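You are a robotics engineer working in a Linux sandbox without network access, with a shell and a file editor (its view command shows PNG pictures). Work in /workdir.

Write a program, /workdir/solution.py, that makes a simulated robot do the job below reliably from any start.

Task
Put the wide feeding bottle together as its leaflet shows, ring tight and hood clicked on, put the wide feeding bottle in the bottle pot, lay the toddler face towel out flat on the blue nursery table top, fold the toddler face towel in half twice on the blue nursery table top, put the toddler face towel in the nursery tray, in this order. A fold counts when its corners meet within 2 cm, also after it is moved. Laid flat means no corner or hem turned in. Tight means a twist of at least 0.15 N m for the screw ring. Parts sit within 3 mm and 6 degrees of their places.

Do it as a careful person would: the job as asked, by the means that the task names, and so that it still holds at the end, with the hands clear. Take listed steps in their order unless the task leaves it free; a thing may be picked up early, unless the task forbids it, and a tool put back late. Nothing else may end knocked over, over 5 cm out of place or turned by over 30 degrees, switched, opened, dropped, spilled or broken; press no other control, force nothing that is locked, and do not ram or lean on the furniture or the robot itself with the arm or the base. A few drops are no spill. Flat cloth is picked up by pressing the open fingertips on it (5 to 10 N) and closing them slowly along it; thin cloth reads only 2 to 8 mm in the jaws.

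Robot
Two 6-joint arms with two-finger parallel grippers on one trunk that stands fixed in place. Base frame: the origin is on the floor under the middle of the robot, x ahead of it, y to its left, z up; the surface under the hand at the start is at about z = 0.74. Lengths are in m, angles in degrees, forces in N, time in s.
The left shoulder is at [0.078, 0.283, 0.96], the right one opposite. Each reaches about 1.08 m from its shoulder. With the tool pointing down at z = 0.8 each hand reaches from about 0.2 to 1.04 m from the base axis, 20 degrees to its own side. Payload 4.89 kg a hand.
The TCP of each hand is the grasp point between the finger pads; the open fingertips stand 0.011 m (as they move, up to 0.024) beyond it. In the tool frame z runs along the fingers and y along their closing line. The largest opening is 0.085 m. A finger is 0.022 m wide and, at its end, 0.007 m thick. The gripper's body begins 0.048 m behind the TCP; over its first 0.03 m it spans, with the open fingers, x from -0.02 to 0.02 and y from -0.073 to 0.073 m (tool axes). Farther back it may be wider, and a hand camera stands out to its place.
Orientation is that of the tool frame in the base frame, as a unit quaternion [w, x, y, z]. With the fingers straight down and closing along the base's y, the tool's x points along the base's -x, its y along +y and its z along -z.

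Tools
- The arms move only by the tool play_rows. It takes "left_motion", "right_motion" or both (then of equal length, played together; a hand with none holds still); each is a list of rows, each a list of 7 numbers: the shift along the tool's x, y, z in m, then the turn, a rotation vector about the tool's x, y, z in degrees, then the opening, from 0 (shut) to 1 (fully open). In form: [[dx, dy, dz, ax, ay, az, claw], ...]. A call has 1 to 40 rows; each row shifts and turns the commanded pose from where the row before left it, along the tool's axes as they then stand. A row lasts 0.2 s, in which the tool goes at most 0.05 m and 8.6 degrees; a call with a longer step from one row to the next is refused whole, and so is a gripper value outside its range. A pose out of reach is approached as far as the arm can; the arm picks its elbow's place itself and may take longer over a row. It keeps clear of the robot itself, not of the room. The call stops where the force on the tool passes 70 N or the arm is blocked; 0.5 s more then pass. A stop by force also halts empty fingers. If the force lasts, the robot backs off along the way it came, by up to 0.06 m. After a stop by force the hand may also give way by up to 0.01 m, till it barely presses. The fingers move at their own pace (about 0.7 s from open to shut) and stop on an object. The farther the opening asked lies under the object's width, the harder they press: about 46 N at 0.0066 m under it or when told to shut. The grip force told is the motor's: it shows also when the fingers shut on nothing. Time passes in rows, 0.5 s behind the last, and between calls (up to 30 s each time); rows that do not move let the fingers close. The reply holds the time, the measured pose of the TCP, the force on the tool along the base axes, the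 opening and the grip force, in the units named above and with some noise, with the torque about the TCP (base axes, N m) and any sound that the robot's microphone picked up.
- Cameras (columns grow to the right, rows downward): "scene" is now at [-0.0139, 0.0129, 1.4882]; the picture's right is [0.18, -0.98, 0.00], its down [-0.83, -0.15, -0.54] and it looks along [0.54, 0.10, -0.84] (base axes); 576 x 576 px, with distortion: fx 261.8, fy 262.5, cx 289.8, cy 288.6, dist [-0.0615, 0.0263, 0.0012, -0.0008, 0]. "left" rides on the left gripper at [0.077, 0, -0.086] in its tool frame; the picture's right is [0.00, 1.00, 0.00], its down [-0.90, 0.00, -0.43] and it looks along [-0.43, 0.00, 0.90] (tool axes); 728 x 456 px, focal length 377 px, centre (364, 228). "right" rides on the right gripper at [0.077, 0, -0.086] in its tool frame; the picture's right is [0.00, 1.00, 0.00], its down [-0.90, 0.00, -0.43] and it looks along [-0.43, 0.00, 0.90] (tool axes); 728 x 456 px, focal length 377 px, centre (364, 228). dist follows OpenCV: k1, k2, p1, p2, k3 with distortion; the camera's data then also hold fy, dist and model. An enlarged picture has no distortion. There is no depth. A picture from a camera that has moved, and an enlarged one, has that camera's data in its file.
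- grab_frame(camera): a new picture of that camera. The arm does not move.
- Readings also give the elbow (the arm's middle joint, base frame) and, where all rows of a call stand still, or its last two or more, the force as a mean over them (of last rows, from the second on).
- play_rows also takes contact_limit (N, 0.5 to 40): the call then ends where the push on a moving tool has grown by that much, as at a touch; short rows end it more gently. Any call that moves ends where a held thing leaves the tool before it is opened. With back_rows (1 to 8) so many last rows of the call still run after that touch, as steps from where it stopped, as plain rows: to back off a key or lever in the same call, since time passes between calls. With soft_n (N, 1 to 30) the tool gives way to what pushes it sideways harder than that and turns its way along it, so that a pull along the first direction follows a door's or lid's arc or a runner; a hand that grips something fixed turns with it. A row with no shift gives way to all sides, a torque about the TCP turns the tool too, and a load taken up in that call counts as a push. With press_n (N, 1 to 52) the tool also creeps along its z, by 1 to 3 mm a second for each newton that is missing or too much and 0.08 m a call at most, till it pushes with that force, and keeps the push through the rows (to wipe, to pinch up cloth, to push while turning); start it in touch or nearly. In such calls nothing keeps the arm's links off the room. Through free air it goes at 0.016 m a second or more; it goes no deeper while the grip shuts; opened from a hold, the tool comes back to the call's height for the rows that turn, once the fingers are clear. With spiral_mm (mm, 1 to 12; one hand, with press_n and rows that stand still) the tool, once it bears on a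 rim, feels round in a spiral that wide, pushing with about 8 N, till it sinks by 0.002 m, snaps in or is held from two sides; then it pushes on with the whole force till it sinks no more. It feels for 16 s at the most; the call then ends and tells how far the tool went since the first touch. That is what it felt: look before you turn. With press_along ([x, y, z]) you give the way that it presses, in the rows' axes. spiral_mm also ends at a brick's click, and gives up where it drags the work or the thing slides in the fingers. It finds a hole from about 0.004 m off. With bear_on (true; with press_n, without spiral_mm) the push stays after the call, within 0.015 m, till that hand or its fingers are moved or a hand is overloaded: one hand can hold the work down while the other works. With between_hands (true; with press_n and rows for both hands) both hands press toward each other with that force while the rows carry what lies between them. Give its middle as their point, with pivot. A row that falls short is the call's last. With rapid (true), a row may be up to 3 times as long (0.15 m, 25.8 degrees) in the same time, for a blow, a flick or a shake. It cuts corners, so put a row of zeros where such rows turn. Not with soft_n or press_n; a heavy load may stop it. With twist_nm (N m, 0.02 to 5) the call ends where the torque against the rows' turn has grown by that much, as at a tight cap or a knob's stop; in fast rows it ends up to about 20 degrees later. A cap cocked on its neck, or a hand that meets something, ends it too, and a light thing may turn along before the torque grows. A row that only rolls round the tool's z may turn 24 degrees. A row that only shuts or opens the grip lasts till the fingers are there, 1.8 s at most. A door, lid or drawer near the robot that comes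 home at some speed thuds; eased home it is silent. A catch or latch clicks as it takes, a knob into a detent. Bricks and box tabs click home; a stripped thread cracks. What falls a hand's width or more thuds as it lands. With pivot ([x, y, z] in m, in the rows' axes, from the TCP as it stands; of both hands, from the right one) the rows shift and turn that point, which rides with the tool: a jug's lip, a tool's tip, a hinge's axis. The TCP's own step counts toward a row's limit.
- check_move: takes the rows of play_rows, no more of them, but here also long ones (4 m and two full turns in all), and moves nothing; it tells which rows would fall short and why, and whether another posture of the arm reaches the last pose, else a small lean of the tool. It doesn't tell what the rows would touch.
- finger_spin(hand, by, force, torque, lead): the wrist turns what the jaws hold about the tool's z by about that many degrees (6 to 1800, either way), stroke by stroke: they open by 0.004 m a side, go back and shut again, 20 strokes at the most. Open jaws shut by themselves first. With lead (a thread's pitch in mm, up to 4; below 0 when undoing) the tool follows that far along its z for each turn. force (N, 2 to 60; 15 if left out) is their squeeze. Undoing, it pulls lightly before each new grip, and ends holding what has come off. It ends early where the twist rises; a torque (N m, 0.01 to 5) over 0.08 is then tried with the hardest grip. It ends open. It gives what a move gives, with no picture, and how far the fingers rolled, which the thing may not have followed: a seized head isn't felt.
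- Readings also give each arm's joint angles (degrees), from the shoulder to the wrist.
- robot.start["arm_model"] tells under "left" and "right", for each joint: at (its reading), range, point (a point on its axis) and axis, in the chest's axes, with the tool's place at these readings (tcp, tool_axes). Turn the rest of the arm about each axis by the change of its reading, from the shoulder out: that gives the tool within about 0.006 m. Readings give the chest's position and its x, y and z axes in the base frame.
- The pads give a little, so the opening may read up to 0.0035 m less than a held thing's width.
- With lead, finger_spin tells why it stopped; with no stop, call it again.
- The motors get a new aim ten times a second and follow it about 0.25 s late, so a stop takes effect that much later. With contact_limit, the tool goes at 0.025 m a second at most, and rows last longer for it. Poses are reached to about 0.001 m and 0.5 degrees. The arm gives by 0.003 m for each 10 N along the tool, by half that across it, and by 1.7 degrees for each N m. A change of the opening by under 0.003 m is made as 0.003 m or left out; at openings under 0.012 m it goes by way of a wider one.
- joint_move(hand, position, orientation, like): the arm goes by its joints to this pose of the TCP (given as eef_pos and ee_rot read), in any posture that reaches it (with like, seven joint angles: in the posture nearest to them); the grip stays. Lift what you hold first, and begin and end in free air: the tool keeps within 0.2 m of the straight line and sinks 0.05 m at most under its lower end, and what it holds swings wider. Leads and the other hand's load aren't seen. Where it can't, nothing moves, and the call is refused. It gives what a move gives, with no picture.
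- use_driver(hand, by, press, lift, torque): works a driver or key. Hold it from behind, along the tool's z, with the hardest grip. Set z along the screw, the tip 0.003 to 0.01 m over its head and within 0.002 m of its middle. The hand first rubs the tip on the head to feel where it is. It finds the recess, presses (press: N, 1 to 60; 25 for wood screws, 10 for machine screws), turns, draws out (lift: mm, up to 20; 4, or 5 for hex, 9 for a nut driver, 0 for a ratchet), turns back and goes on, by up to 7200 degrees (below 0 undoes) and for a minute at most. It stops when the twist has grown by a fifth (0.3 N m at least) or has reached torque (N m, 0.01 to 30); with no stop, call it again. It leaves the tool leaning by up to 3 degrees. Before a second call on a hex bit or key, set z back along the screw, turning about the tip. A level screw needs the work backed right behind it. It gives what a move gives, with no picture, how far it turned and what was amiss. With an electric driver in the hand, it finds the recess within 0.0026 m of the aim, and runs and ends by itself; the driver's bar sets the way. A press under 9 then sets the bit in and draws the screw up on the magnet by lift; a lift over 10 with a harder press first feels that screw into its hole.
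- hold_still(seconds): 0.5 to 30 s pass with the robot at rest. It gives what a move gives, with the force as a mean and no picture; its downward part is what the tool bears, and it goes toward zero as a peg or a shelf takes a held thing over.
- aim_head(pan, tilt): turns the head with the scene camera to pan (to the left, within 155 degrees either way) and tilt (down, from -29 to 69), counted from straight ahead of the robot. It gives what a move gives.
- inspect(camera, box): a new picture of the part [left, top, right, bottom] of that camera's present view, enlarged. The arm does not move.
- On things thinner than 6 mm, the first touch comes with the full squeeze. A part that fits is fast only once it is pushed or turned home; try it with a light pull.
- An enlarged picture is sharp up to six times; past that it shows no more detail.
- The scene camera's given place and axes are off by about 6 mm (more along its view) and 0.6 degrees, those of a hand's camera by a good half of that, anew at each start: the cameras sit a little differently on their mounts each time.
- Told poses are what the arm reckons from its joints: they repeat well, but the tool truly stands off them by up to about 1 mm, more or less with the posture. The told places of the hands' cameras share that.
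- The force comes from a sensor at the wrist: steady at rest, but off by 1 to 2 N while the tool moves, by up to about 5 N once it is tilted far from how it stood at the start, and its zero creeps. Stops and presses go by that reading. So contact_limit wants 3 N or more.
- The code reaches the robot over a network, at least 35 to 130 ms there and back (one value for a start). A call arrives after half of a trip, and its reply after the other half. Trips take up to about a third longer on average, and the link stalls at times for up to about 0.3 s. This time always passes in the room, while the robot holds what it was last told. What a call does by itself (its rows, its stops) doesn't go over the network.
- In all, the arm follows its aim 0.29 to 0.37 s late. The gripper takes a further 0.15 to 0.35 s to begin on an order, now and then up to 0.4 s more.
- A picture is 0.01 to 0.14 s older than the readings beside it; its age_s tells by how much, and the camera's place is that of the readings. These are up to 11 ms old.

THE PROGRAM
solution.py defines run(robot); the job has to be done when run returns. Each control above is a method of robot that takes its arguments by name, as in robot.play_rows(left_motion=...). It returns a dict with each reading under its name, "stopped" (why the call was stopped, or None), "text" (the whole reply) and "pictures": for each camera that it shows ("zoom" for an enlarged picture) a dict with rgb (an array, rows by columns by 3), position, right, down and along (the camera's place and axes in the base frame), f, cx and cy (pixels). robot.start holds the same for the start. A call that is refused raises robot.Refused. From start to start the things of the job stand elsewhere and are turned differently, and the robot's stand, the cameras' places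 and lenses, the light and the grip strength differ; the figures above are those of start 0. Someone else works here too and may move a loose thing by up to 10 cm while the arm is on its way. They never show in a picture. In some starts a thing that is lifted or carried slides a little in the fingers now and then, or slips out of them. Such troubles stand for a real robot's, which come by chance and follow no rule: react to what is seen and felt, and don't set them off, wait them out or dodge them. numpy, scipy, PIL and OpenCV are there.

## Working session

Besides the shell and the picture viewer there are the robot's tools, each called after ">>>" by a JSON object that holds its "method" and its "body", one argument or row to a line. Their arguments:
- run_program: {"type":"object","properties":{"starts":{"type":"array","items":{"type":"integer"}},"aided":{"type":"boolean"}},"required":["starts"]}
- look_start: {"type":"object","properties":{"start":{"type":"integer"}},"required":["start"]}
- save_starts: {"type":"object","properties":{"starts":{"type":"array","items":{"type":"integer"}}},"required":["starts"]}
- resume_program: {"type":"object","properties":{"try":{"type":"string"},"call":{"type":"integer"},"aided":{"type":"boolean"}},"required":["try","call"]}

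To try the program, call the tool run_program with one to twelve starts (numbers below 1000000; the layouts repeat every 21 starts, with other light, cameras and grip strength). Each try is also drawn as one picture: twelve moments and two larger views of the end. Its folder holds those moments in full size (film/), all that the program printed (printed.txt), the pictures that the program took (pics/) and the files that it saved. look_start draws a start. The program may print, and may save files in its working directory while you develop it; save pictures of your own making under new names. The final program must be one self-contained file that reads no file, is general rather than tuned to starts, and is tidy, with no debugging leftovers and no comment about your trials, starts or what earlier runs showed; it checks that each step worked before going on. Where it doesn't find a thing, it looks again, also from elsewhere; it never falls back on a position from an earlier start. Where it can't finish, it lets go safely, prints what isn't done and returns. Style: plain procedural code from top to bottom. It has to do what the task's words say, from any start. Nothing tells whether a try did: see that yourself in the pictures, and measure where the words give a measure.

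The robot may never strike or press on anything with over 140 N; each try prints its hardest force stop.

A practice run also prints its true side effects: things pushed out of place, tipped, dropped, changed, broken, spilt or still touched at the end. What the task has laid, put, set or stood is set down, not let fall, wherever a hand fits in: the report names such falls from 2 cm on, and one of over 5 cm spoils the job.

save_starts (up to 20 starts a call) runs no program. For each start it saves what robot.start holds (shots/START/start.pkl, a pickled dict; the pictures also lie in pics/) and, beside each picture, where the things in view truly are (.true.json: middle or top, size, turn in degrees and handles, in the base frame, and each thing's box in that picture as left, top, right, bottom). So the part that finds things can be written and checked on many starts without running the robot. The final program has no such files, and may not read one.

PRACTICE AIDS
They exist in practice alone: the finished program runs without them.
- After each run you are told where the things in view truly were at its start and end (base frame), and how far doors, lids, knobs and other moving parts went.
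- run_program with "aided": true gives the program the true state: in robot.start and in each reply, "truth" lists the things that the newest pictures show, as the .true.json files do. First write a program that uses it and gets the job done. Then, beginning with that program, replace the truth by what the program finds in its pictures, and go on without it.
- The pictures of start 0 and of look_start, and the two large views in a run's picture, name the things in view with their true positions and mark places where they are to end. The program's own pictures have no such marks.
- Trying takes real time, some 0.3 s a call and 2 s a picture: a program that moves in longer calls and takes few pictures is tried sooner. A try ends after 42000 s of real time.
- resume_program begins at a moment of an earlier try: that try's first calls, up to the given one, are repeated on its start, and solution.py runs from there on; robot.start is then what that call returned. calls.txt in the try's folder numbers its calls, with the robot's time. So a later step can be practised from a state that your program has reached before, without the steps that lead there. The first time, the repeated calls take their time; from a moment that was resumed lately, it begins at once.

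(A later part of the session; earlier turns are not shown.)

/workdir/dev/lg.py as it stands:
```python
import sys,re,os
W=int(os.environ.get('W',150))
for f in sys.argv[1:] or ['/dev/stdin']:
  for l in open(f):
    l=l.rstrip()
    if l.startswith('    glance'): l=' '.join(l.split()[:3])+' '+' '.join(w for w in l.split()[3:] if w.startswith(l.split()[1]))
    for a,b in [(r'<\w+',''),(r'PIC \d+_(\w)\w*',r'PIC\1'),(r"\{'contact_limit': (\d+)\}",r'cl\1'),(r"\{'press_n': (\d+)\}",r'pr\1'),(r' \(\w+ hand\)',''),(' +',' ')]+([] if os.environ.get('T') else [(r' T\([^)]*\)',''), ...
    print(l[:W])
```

View /tmp/a.png

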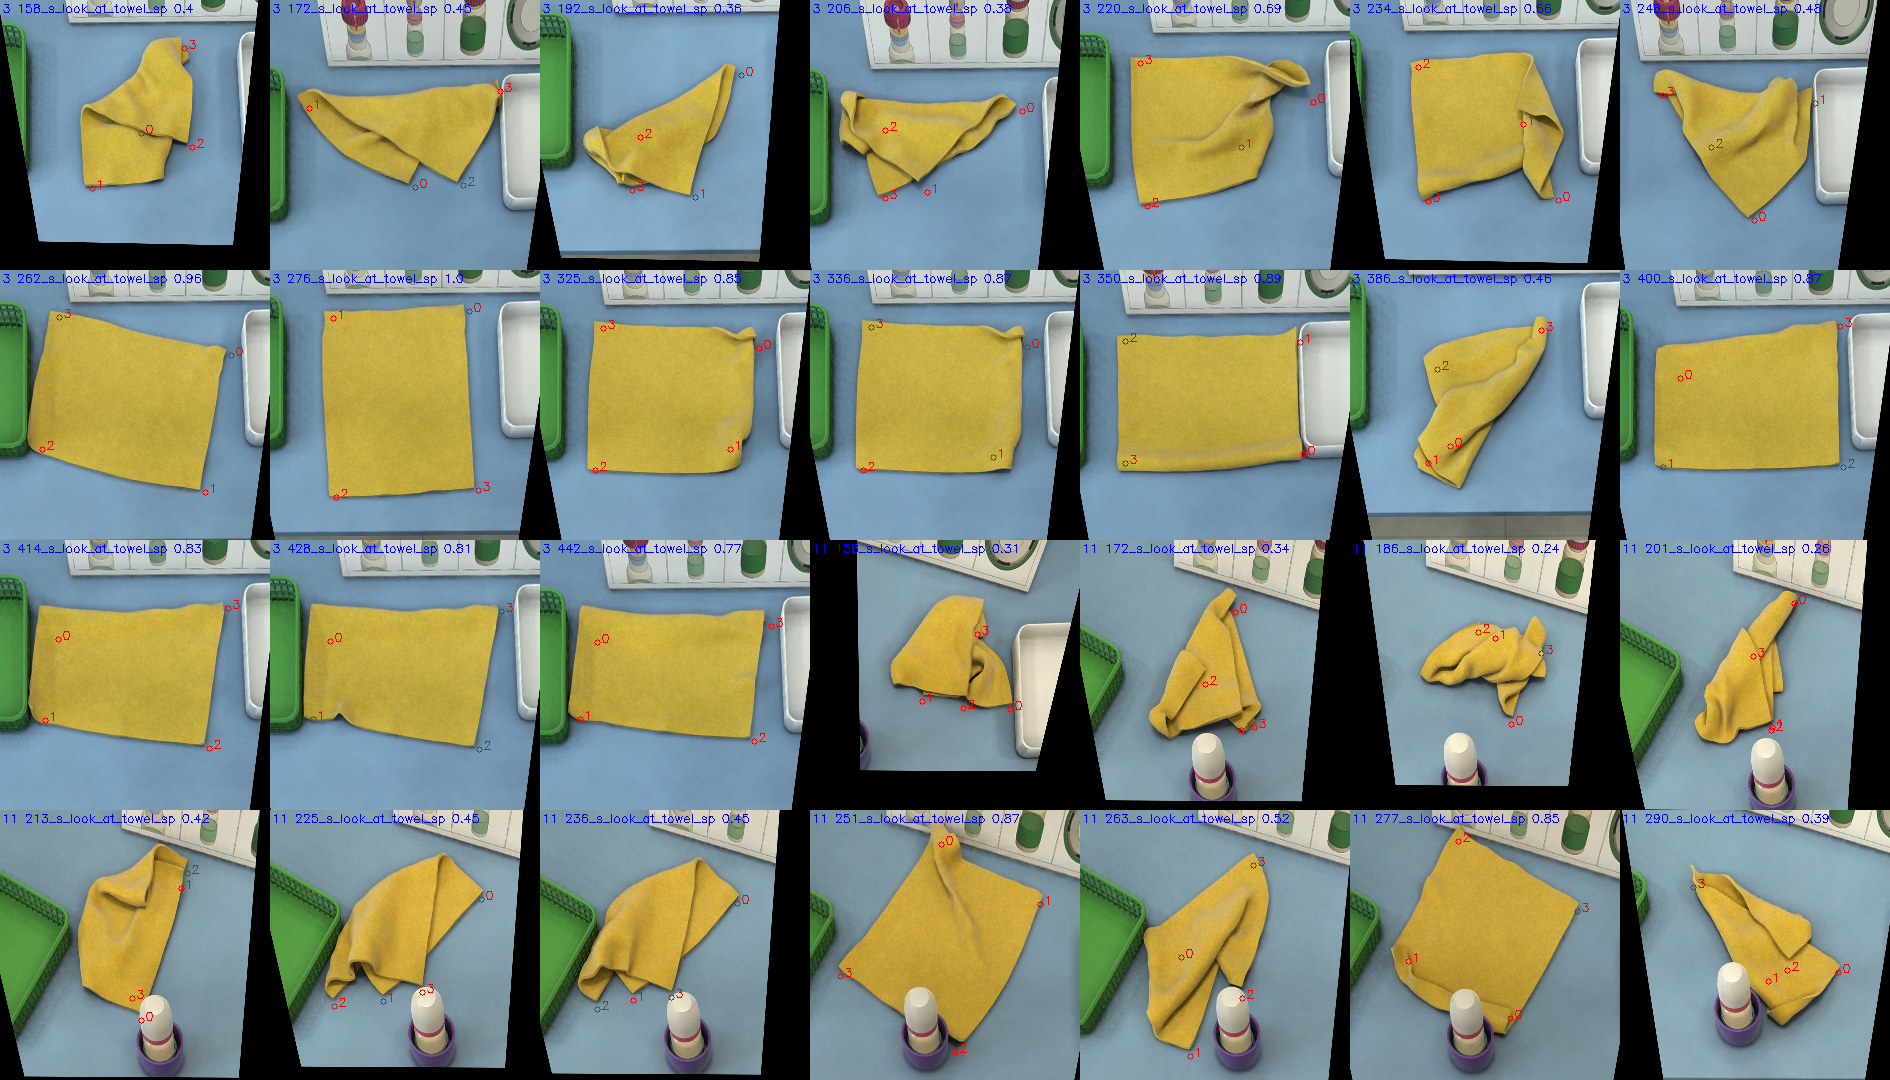

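```bash
cd /workdir; cat dev/slide.py; python3 dev/slide.py runs/013_* runs/020_* 2>&1 | cut -c1-220; W=190 python3 dev/lg.py runs/020_start8/log.txt | sed -n '/^#2[0-9] /,/^#48 /p' | head -60
```

```text
import sys,glob,pickle,numpy as np
N={'wide feeding bottle':'bottle','grip sleeve':'sleeve','air vent':'vent','amber teat':'teat','screw ring':'ring','teat hood':'hood'}
for d in sys.argv[1:]:
    out=[]
    for f in sorted(glob.glob(d+'/*_r_bring_over*.pkl')+glob.glob(d+'/*_r_glance_put*.pkl')):
        p,tr,x=pickle.load(open(f,'rb')); t=np.array(x['R']['right_eef_pos'])
        c=[(np.linalg.norm(np.array(q['centre'])-t),N[q['name']],q) for q in tr or [] if q['name'] in N and 'centre' in q]
        if c: _,n,q=min(c,key=lambda a:a[0]); out.append(f"{n}{(t[2]-q['centre'][2])*1000:.0f}/{q['tilt']:.0f}")
    print(d[5:],*out)
013_start0 sleeve9/0 vent23/0 teat14/0 ring12/0 hood9/0 hood5/0
013_start13 sleeve9/0 vent22/0 teat14/1 ring11/0 hood8/0 hood5/1 hood5/0 hood4/0 hood5/1 hood5/1
013_start18 sleeve9/0 vent21/1 teat17/1 ring11/0 hood8/0 hood4/0
013_start3 sleeve10/0 vent21/0 teat15/0 ring11/0 hood8/0 hood5/1
013_start6 sleeve8/0 vent22/0 teat14/0 ring11/0 hood8/0 hood6/1
013_start9 sleeve10/0 vent22/0 teat14/1 ring10/0 hood9/0 hood7/1
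020_start1 sleeve8/0 vent21/0 teat14/1 ring11/0 hood8/0 hood3/1
020_start11 sleeve9/0 vent22/0 teat15/1 ring11/0 hood8/0 hood7/1
020_start14 sleeve27/4
020_start16 sleeve9/0 vent22/0 teat13/0 ring11/0 hood7/0 hood3/0
020_start3 sleeve9/0 vent22/0 teat14/1 ring12/0 hood8/0 hood3/1
020_start4 sleeve9/0 vent22/0 teat14/1 ring11/0 hood8/0 hood4/0
020_start6 sleeve8/0 vent21/0 teat16/4 ring10/0 hood9/0 hood6/1
020_start8 sleeve20/0
#20 31s close_on:601 R(372.4,153.7,850.4) o35.7 F0.3
#21 33s release:543 R(372.5,153.6,925.3) o74.1 F-0.4
#22 37s travel:374 R(536,205.1,925) o77.9 F-0.4
#23 PICr bottle(372,154,792,0)
glance sleeve True sleeve(539,204)
#24 38s close_on:591 R(539,204.5,824.8) o77.9 F-0.2
#25 42s close_on:592 R(538.8,204.3,764) o77.9 F0.9 cl6
#26 PICr
 find_near sleeve 0.51 d(-1.5,-5)
#27 43s close_on:599 R(538.7,204.3,764.4) o54.4 F0.2
#28 47s close_on:601 R(539,204.4,765.6) o26.9 F3.7
#29 52s carry:554 R(372.7,153.7,882.5) o26.9 F-1.1
#30 PICr sleeve(373,154,862,0)
 find_near bottle 0.57 d(-1.5,-1.5)
#31 53s mount_sleeve:720 R(373,153.7,881.9) o26.9 F19
#32 58s mount_sleeve:722 R(372.8,153.6,850.8) o45.9 F0 cl4 row 9: touch
#33 60s mount_sleeve:726 R(372.8,154,848.4) o56.4 F-0.4 cl4 row 3: touch
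#34 62s release:543 R(372.8,153.2,925.9) o75.5 F0.1
#35 PICr bottle(386,149,792,0) sleeve(389,150,824,14)
 find_near sleeve 0.30 d(11,9)
#36 64s travel:374 R(372.8,153.2,945.5) o75.5 F0.1
#37 PICr
glance bottle False bottle(372,154)
#38 66s park:365 R(445.8,-520.9,1057.8) o75.5 F-0.1
#39 PICs
#40 PICs
 survey leaflet(761,108) tray(541,-296) basket(541,398) vent(627,-62) teat(699,66) ring(352,-61) hood(457,-92) pot(389,24) bottle(394,158) sleeve(432,165)
#41 70s travel:374 R(394.2,156.6,938.5) o75.5 F-0.4
#42 PICr
glance bottle False bottle(394,158)
#43 72s park:365 R(453.2,-520.5,1060) o75.5 F-0.3
#44 PICs
#45 PICs
 survey leaflet(761,108) tray(541,-296) basket(541,398) vent(627,-62) teat(699,66) ring(352,-61) hood(457,-92) pot(389,24) sleeve(432,165) bottle(394,159)
#46 76s travel:374 R(394.1,160.4,945) o75.5 F-0.4
#47 PICr
glance bottle False bottle(394,159)
#48 80s park:365 R(451.5,-519,1061) o75.5 F-0.5
```

```bash
cd /workdir; W=190 python3 dev/lg.py runs/020_start14/log.txt | sed -n '/^#2[2-9] /,/^#44 /p' | head -40; echo; W=190 python3 dev/lg.py runs/020_start3/log.txt | grep -B8 -A14 "left the tool" | head -50; grep -h "left the tool" runs/*/log.txt | cut -c1-200
```

```text
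#22 36s travel:374 R(530.5,241.9,924.7) o77.9 F-0.2
#23 PICr
glance sleeve True sleeve(534,243)
#24 38s close_on:591 R(532.8,242.8,825.3) o77.9 F0.2
#25 42s close_on:592 R(533,242.2,764.1) o77.9 F0.6 cl6
#26 PICr
 find_near sleeve 0.94 d(-0.5,0)
#27 43s close_on:599 R(533,242.2,764.3) o54.3 F0.5
#28 48s close_on:601 R(533.1,242.4,764.6) o28.1 F3.8
#29 52s carry:554 R(464.3,-120.4,881.6) o27.7 F-0.2
#30 PICr bottle(460,-150,798,30) sleeve(464,-120,855,4)
 find_near bottle 0.08 d(6,-2)
#31 55s carry:554 R(573.2,121,881.5) o27.7 F-0.3
#32 56s set_down:567 R(573.3,120.3,783.8) o27.7 F3.7
#33 57s set_down:568 R(573.4,120.3,783.9) o27.7 F0.3 cl4 row 2: touch
#34 60s release:543 R(573.1,120.2,926.3) o85.1 F-0.3
#35 62s park:365 R(451.5,-520.8,1061.9) o85.1 F-0.3
#36 PICs sleeve(573,121,756,0)
#37 PICs
 survey leaflet(852,90) tray(660,-246) basket(628,468) vent(594,-34) teat(645,32) ring(732,10) hood(761,146) pot(488,28) sleeve(570,121) bottle(465,-604)
#38 64s travel:374 R(465.5,-604.3,944.5) o74.5 F0.3
#39 PICr
glance bottle False bottle(465,-604)
#40 66s park:365 R(449.9,-519.6,1059.3) o74.5 F-0.8
#41 PICs
#42 PICs
 survey leaflet(852,90) tray(660,-246) basket(628,468) vent(594,-35) teat(646,32) ring(732,10) hood(761,146) pot(488,28) sleeve(571,120) bottle(465,-604)
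#43 68s travel:374 R(465.4,-604.5,944.6) o74.5 F-0.5
#44 PICr

glance ring True ring(634,53)
#83 136s close_on:591 R(633.6,53.5,825.2) o70.4 F0.3
#84 139s close_on:592 R(633.5,53,763) o70.4 F0 cl6
#85 PICr
 find_near ring 0.93 d(-1,-0.5)
#86 140s line_up:351 R(633.7,52.9,761.8) o70.4 F-0.2
#87 142s close_on:599 R(633.7,53,761.8) o50.4 F0.1
#88 146s close_on:601 R(633.7,53.1,761.9) o50.4 F0
#89 149s carry:554 R(527.2,154.3,924.6) o10.0 F-0.4 row 11: the held thing left the tool heard: thud
#90 150s lose:538 R(526.9,154.6,924.6) o59.6 F-0.1
#91 154s park:365 R(449.8,-519.7,1060.6) o60.0 F-0.3
#92 PICs ring(599,89,751,0)
#93 PICs
 survey leaflet(715,-34) tray(563,-252) basket(551,354) hood(356,-119) pot(349,-278) bottle(350,329) ring(598,89)
#94 158s travel:374 R(598,89.7,924.5) o69.6 F-0.3
#95 PICr
glance ring True ring(599,88)
#96 161s close_on:591 R(599.4,88.4,824.6) o69.6 F-0.1
#97 164s close_on:592 R(599,88.5,762.6) o69.6 F-0.1 cl6
#98 PICr
 find_near ring 0.95 d(-2,0.5)
#99 166s close_on:599 R(599,88.5,762.7) o50.4 F0.1
#100 170s close_on:601 R(598.9,88.6,762.8) o50.4 F-0.2
[44.4 w131] grip right p=[0.4905, 0.1764, 0.7705] yaw=-0.0 F=[0.7, 0.1, 0.0] T=[-0.03, 0.08, -0.01] op=0.0373 gf=13.7 [3.77, 0.43, 6.79] STOP ['stopped in row 1 (right hand): the held thing left the t
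[6.9 w24]  right p=[0.5675, -0.2648, 0.919] yaw=-0.2 F=[-0.2, -0.1, 0.5] T=[0.04, -0.02, 0.01] op=0.0 gf=33.4  STOP ['stopped in row 3 (right hand): the held thing left the tool; the commanded pose is
[10.7 w38] grip right p=[0.6299, 0.0195, 0.7669] yaw=-0.3 F=[0.4, 0.5, 0.3] T=[-0.03, 0.04, 0.0] op=0.0305 gf=13.9 [-0.31, -0.15, 0.77] STOP ['stopped in row 1 (right hand): the held thing left the to
[92.2 w484]  left p=[0.4673, 0.038, 0.8614] yaw=-13.3 F=[0.8, 0.8, -0.6] T=[-0.1, 0.12, -0.01] op=0.0 gf=27.8  STOP ['stopped in row 3 (left hand): the held thing left the tool; the commanded pose is 
[112.7 w605]  left p=[0.4658, 0.0356, 0.8613] yaw=-12.2 F=[0.1, 0.8, -0.4] T=[-0.1, 0.02, -0.02] op=0.0 gf=29.7  STOP ['stopped in row 3 (left hand): the held thing left the tool; the commanded pose i
[49.6 w157] grip right p=[0.6361, -0.0342, 0.7668] yaw=-152.3 F=[-0.1, 0.1, 0.0] T=[0.01, 0.0, 0.0] op=0.0224 gf=2.5 [0.24, -0.35, 0.28] STOP ['stopped in row 1 (right hand): the held thing left the t
[48.2 w155]  right p=[0.5125, -0.0623, 0.8015] yaw=-0.1 F=[-0.2, -0.3, -0.5] T=[0.04, -0.03, -0.01] op=0.0224 gf=4.8  STOP ['stopped in row 1 (right hand): the held thing left the tool; the commanded 
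[51.8 w166]  right p=[0.5362, -0.0301, 0.8198] yaw=-0.1 F=[-0.2, -0.5, -0.5] T=[0.07, -0.03, -0.01] op=0.0212 gf=0.2  STOP ['stopped in row 16 (right hand): the held thing left the tool; the commanded
[73.4 w223]  left p=[0.6453, 0.2244, 1.1328] yaw=-45.0 F=[0.3, -0.1, -0.7] T=[0.01, 0.05, -0.02] op=0.0 gf=29.2 [-0.8, -0.94, 0.1] STOP ['stopped in row 13 (left hand): the held thing left the tool; t
[95.4 w507] pinched w=0.07 left p=[0.6273, 0.2181, 0.7795] yaw=-58.4 F=[0.6, -1.2, 5.0] T=[-0.02, 0.28, -0.01] op=0.026 gf=0.9 [-1.1, -2.16, 8.39] STOP ['stopped in row 7 (left hand): the held thing l
[95.4 w511] pinched w=0.07 right p=[0.6392, 0.062, 0.7708] yaw=66.7 F=[-0.6, 0.6, 2.9] T=[0.11, 0.1, 0.01] op=0.026 gf=1.3 [-1.3, 0.9, 4.87] STOP ['stopped in row 7 (left hand): the held thing left th
[92.5 w252]  right p=[0.5143, -0.0599, 0.775] yaw=-40.3 F=[-0.4, 0.0, -0.9] T=[0.01, -0.06, -0.02] op=0.0316 gf=0.1 [-0.66, -0.28, -0.77] STOP ['stopped in row 5 (right hand): the held thing left the 
[215.2 w747]  right p=[0.6641, 0.0318, 0.8238] yaw=-0.2 F=[-0.6, -0.5, 0.1] T=[0.07, -0.09, 0.0] op=0.0324 gf=0.0  STOP ['stopped in row 14 (right hand): the held thing left the tool; the commanded po
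#41 72s park:337<survey<search R(424.5,105.1,864.7) o61.2 F(0.1,-0.2,-0.2)  row 3 (right hand): the held thing left the tool
#57 94s close_on:550<fetch<centre_bottle R(705.3,-351.5,854.4) o41.6 F(0.6,0.5,2)  row 1 (right hand): the held thing left the tool
#190 389s pinch:1003<grip_corners<spread_towel L(387.2,258,781.3) o5.2 F(0.3,-0.1,0.1) R(526.6,84.8,777.9) o0.0 F(0.9,0.8,0.2)  row 3 (right hand): the held thing left the tool
#215 452s pinch:1003<grip_corners<spread_towel L(616.2,335.4,780) o6.8 F(-0.1,-0.2,0.5) R(675.7,55.9,778.8) o0.0 F(0.8,0.3,0.1)  row 3 (right hand): the held thing left the tool
#275 551s pinch:1003<grip_corners<spread_towel L(345.1,299.3,781) o0.0 F(0.6,-0.6,-0.4) R(344.5,9.2,779.7) o0.0 F(-0.9,0.1,-0.6)  row 3 (right hand): the held thing left the tool
#207 395s pinch:1003<pull_from_heap<spread_towel L(519.5,37.4,779.8) o0.0 F(0,0.7,0.6)  row 3 (left hand): the held thing left the tool
#174 355s lift_and_lay:1048<spread_towel<do_towel L(577.6,276.2,1099.8) o3.2 F(-0.4,0.2,-0.5) R(594.1,21.2,1099.9) o0.0 F(0.6,0.6,-0.8)  row 15 (right hand): the held thing left the tool
#28 47s close_on:601<fetch<bring_over_bottle R(628.4,15.5,764.2) o29.1 F(0.8,-0.4,0)  row 7 (right hand): the held thing left the tool
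#89 149s carry:554<bring_over_bottle<start_ring R(527.2,154.3,924.6) o10.0 F(0.4,0.3,-0.4)  row 11 (right hand): the held thing left the tool heard: thud
```

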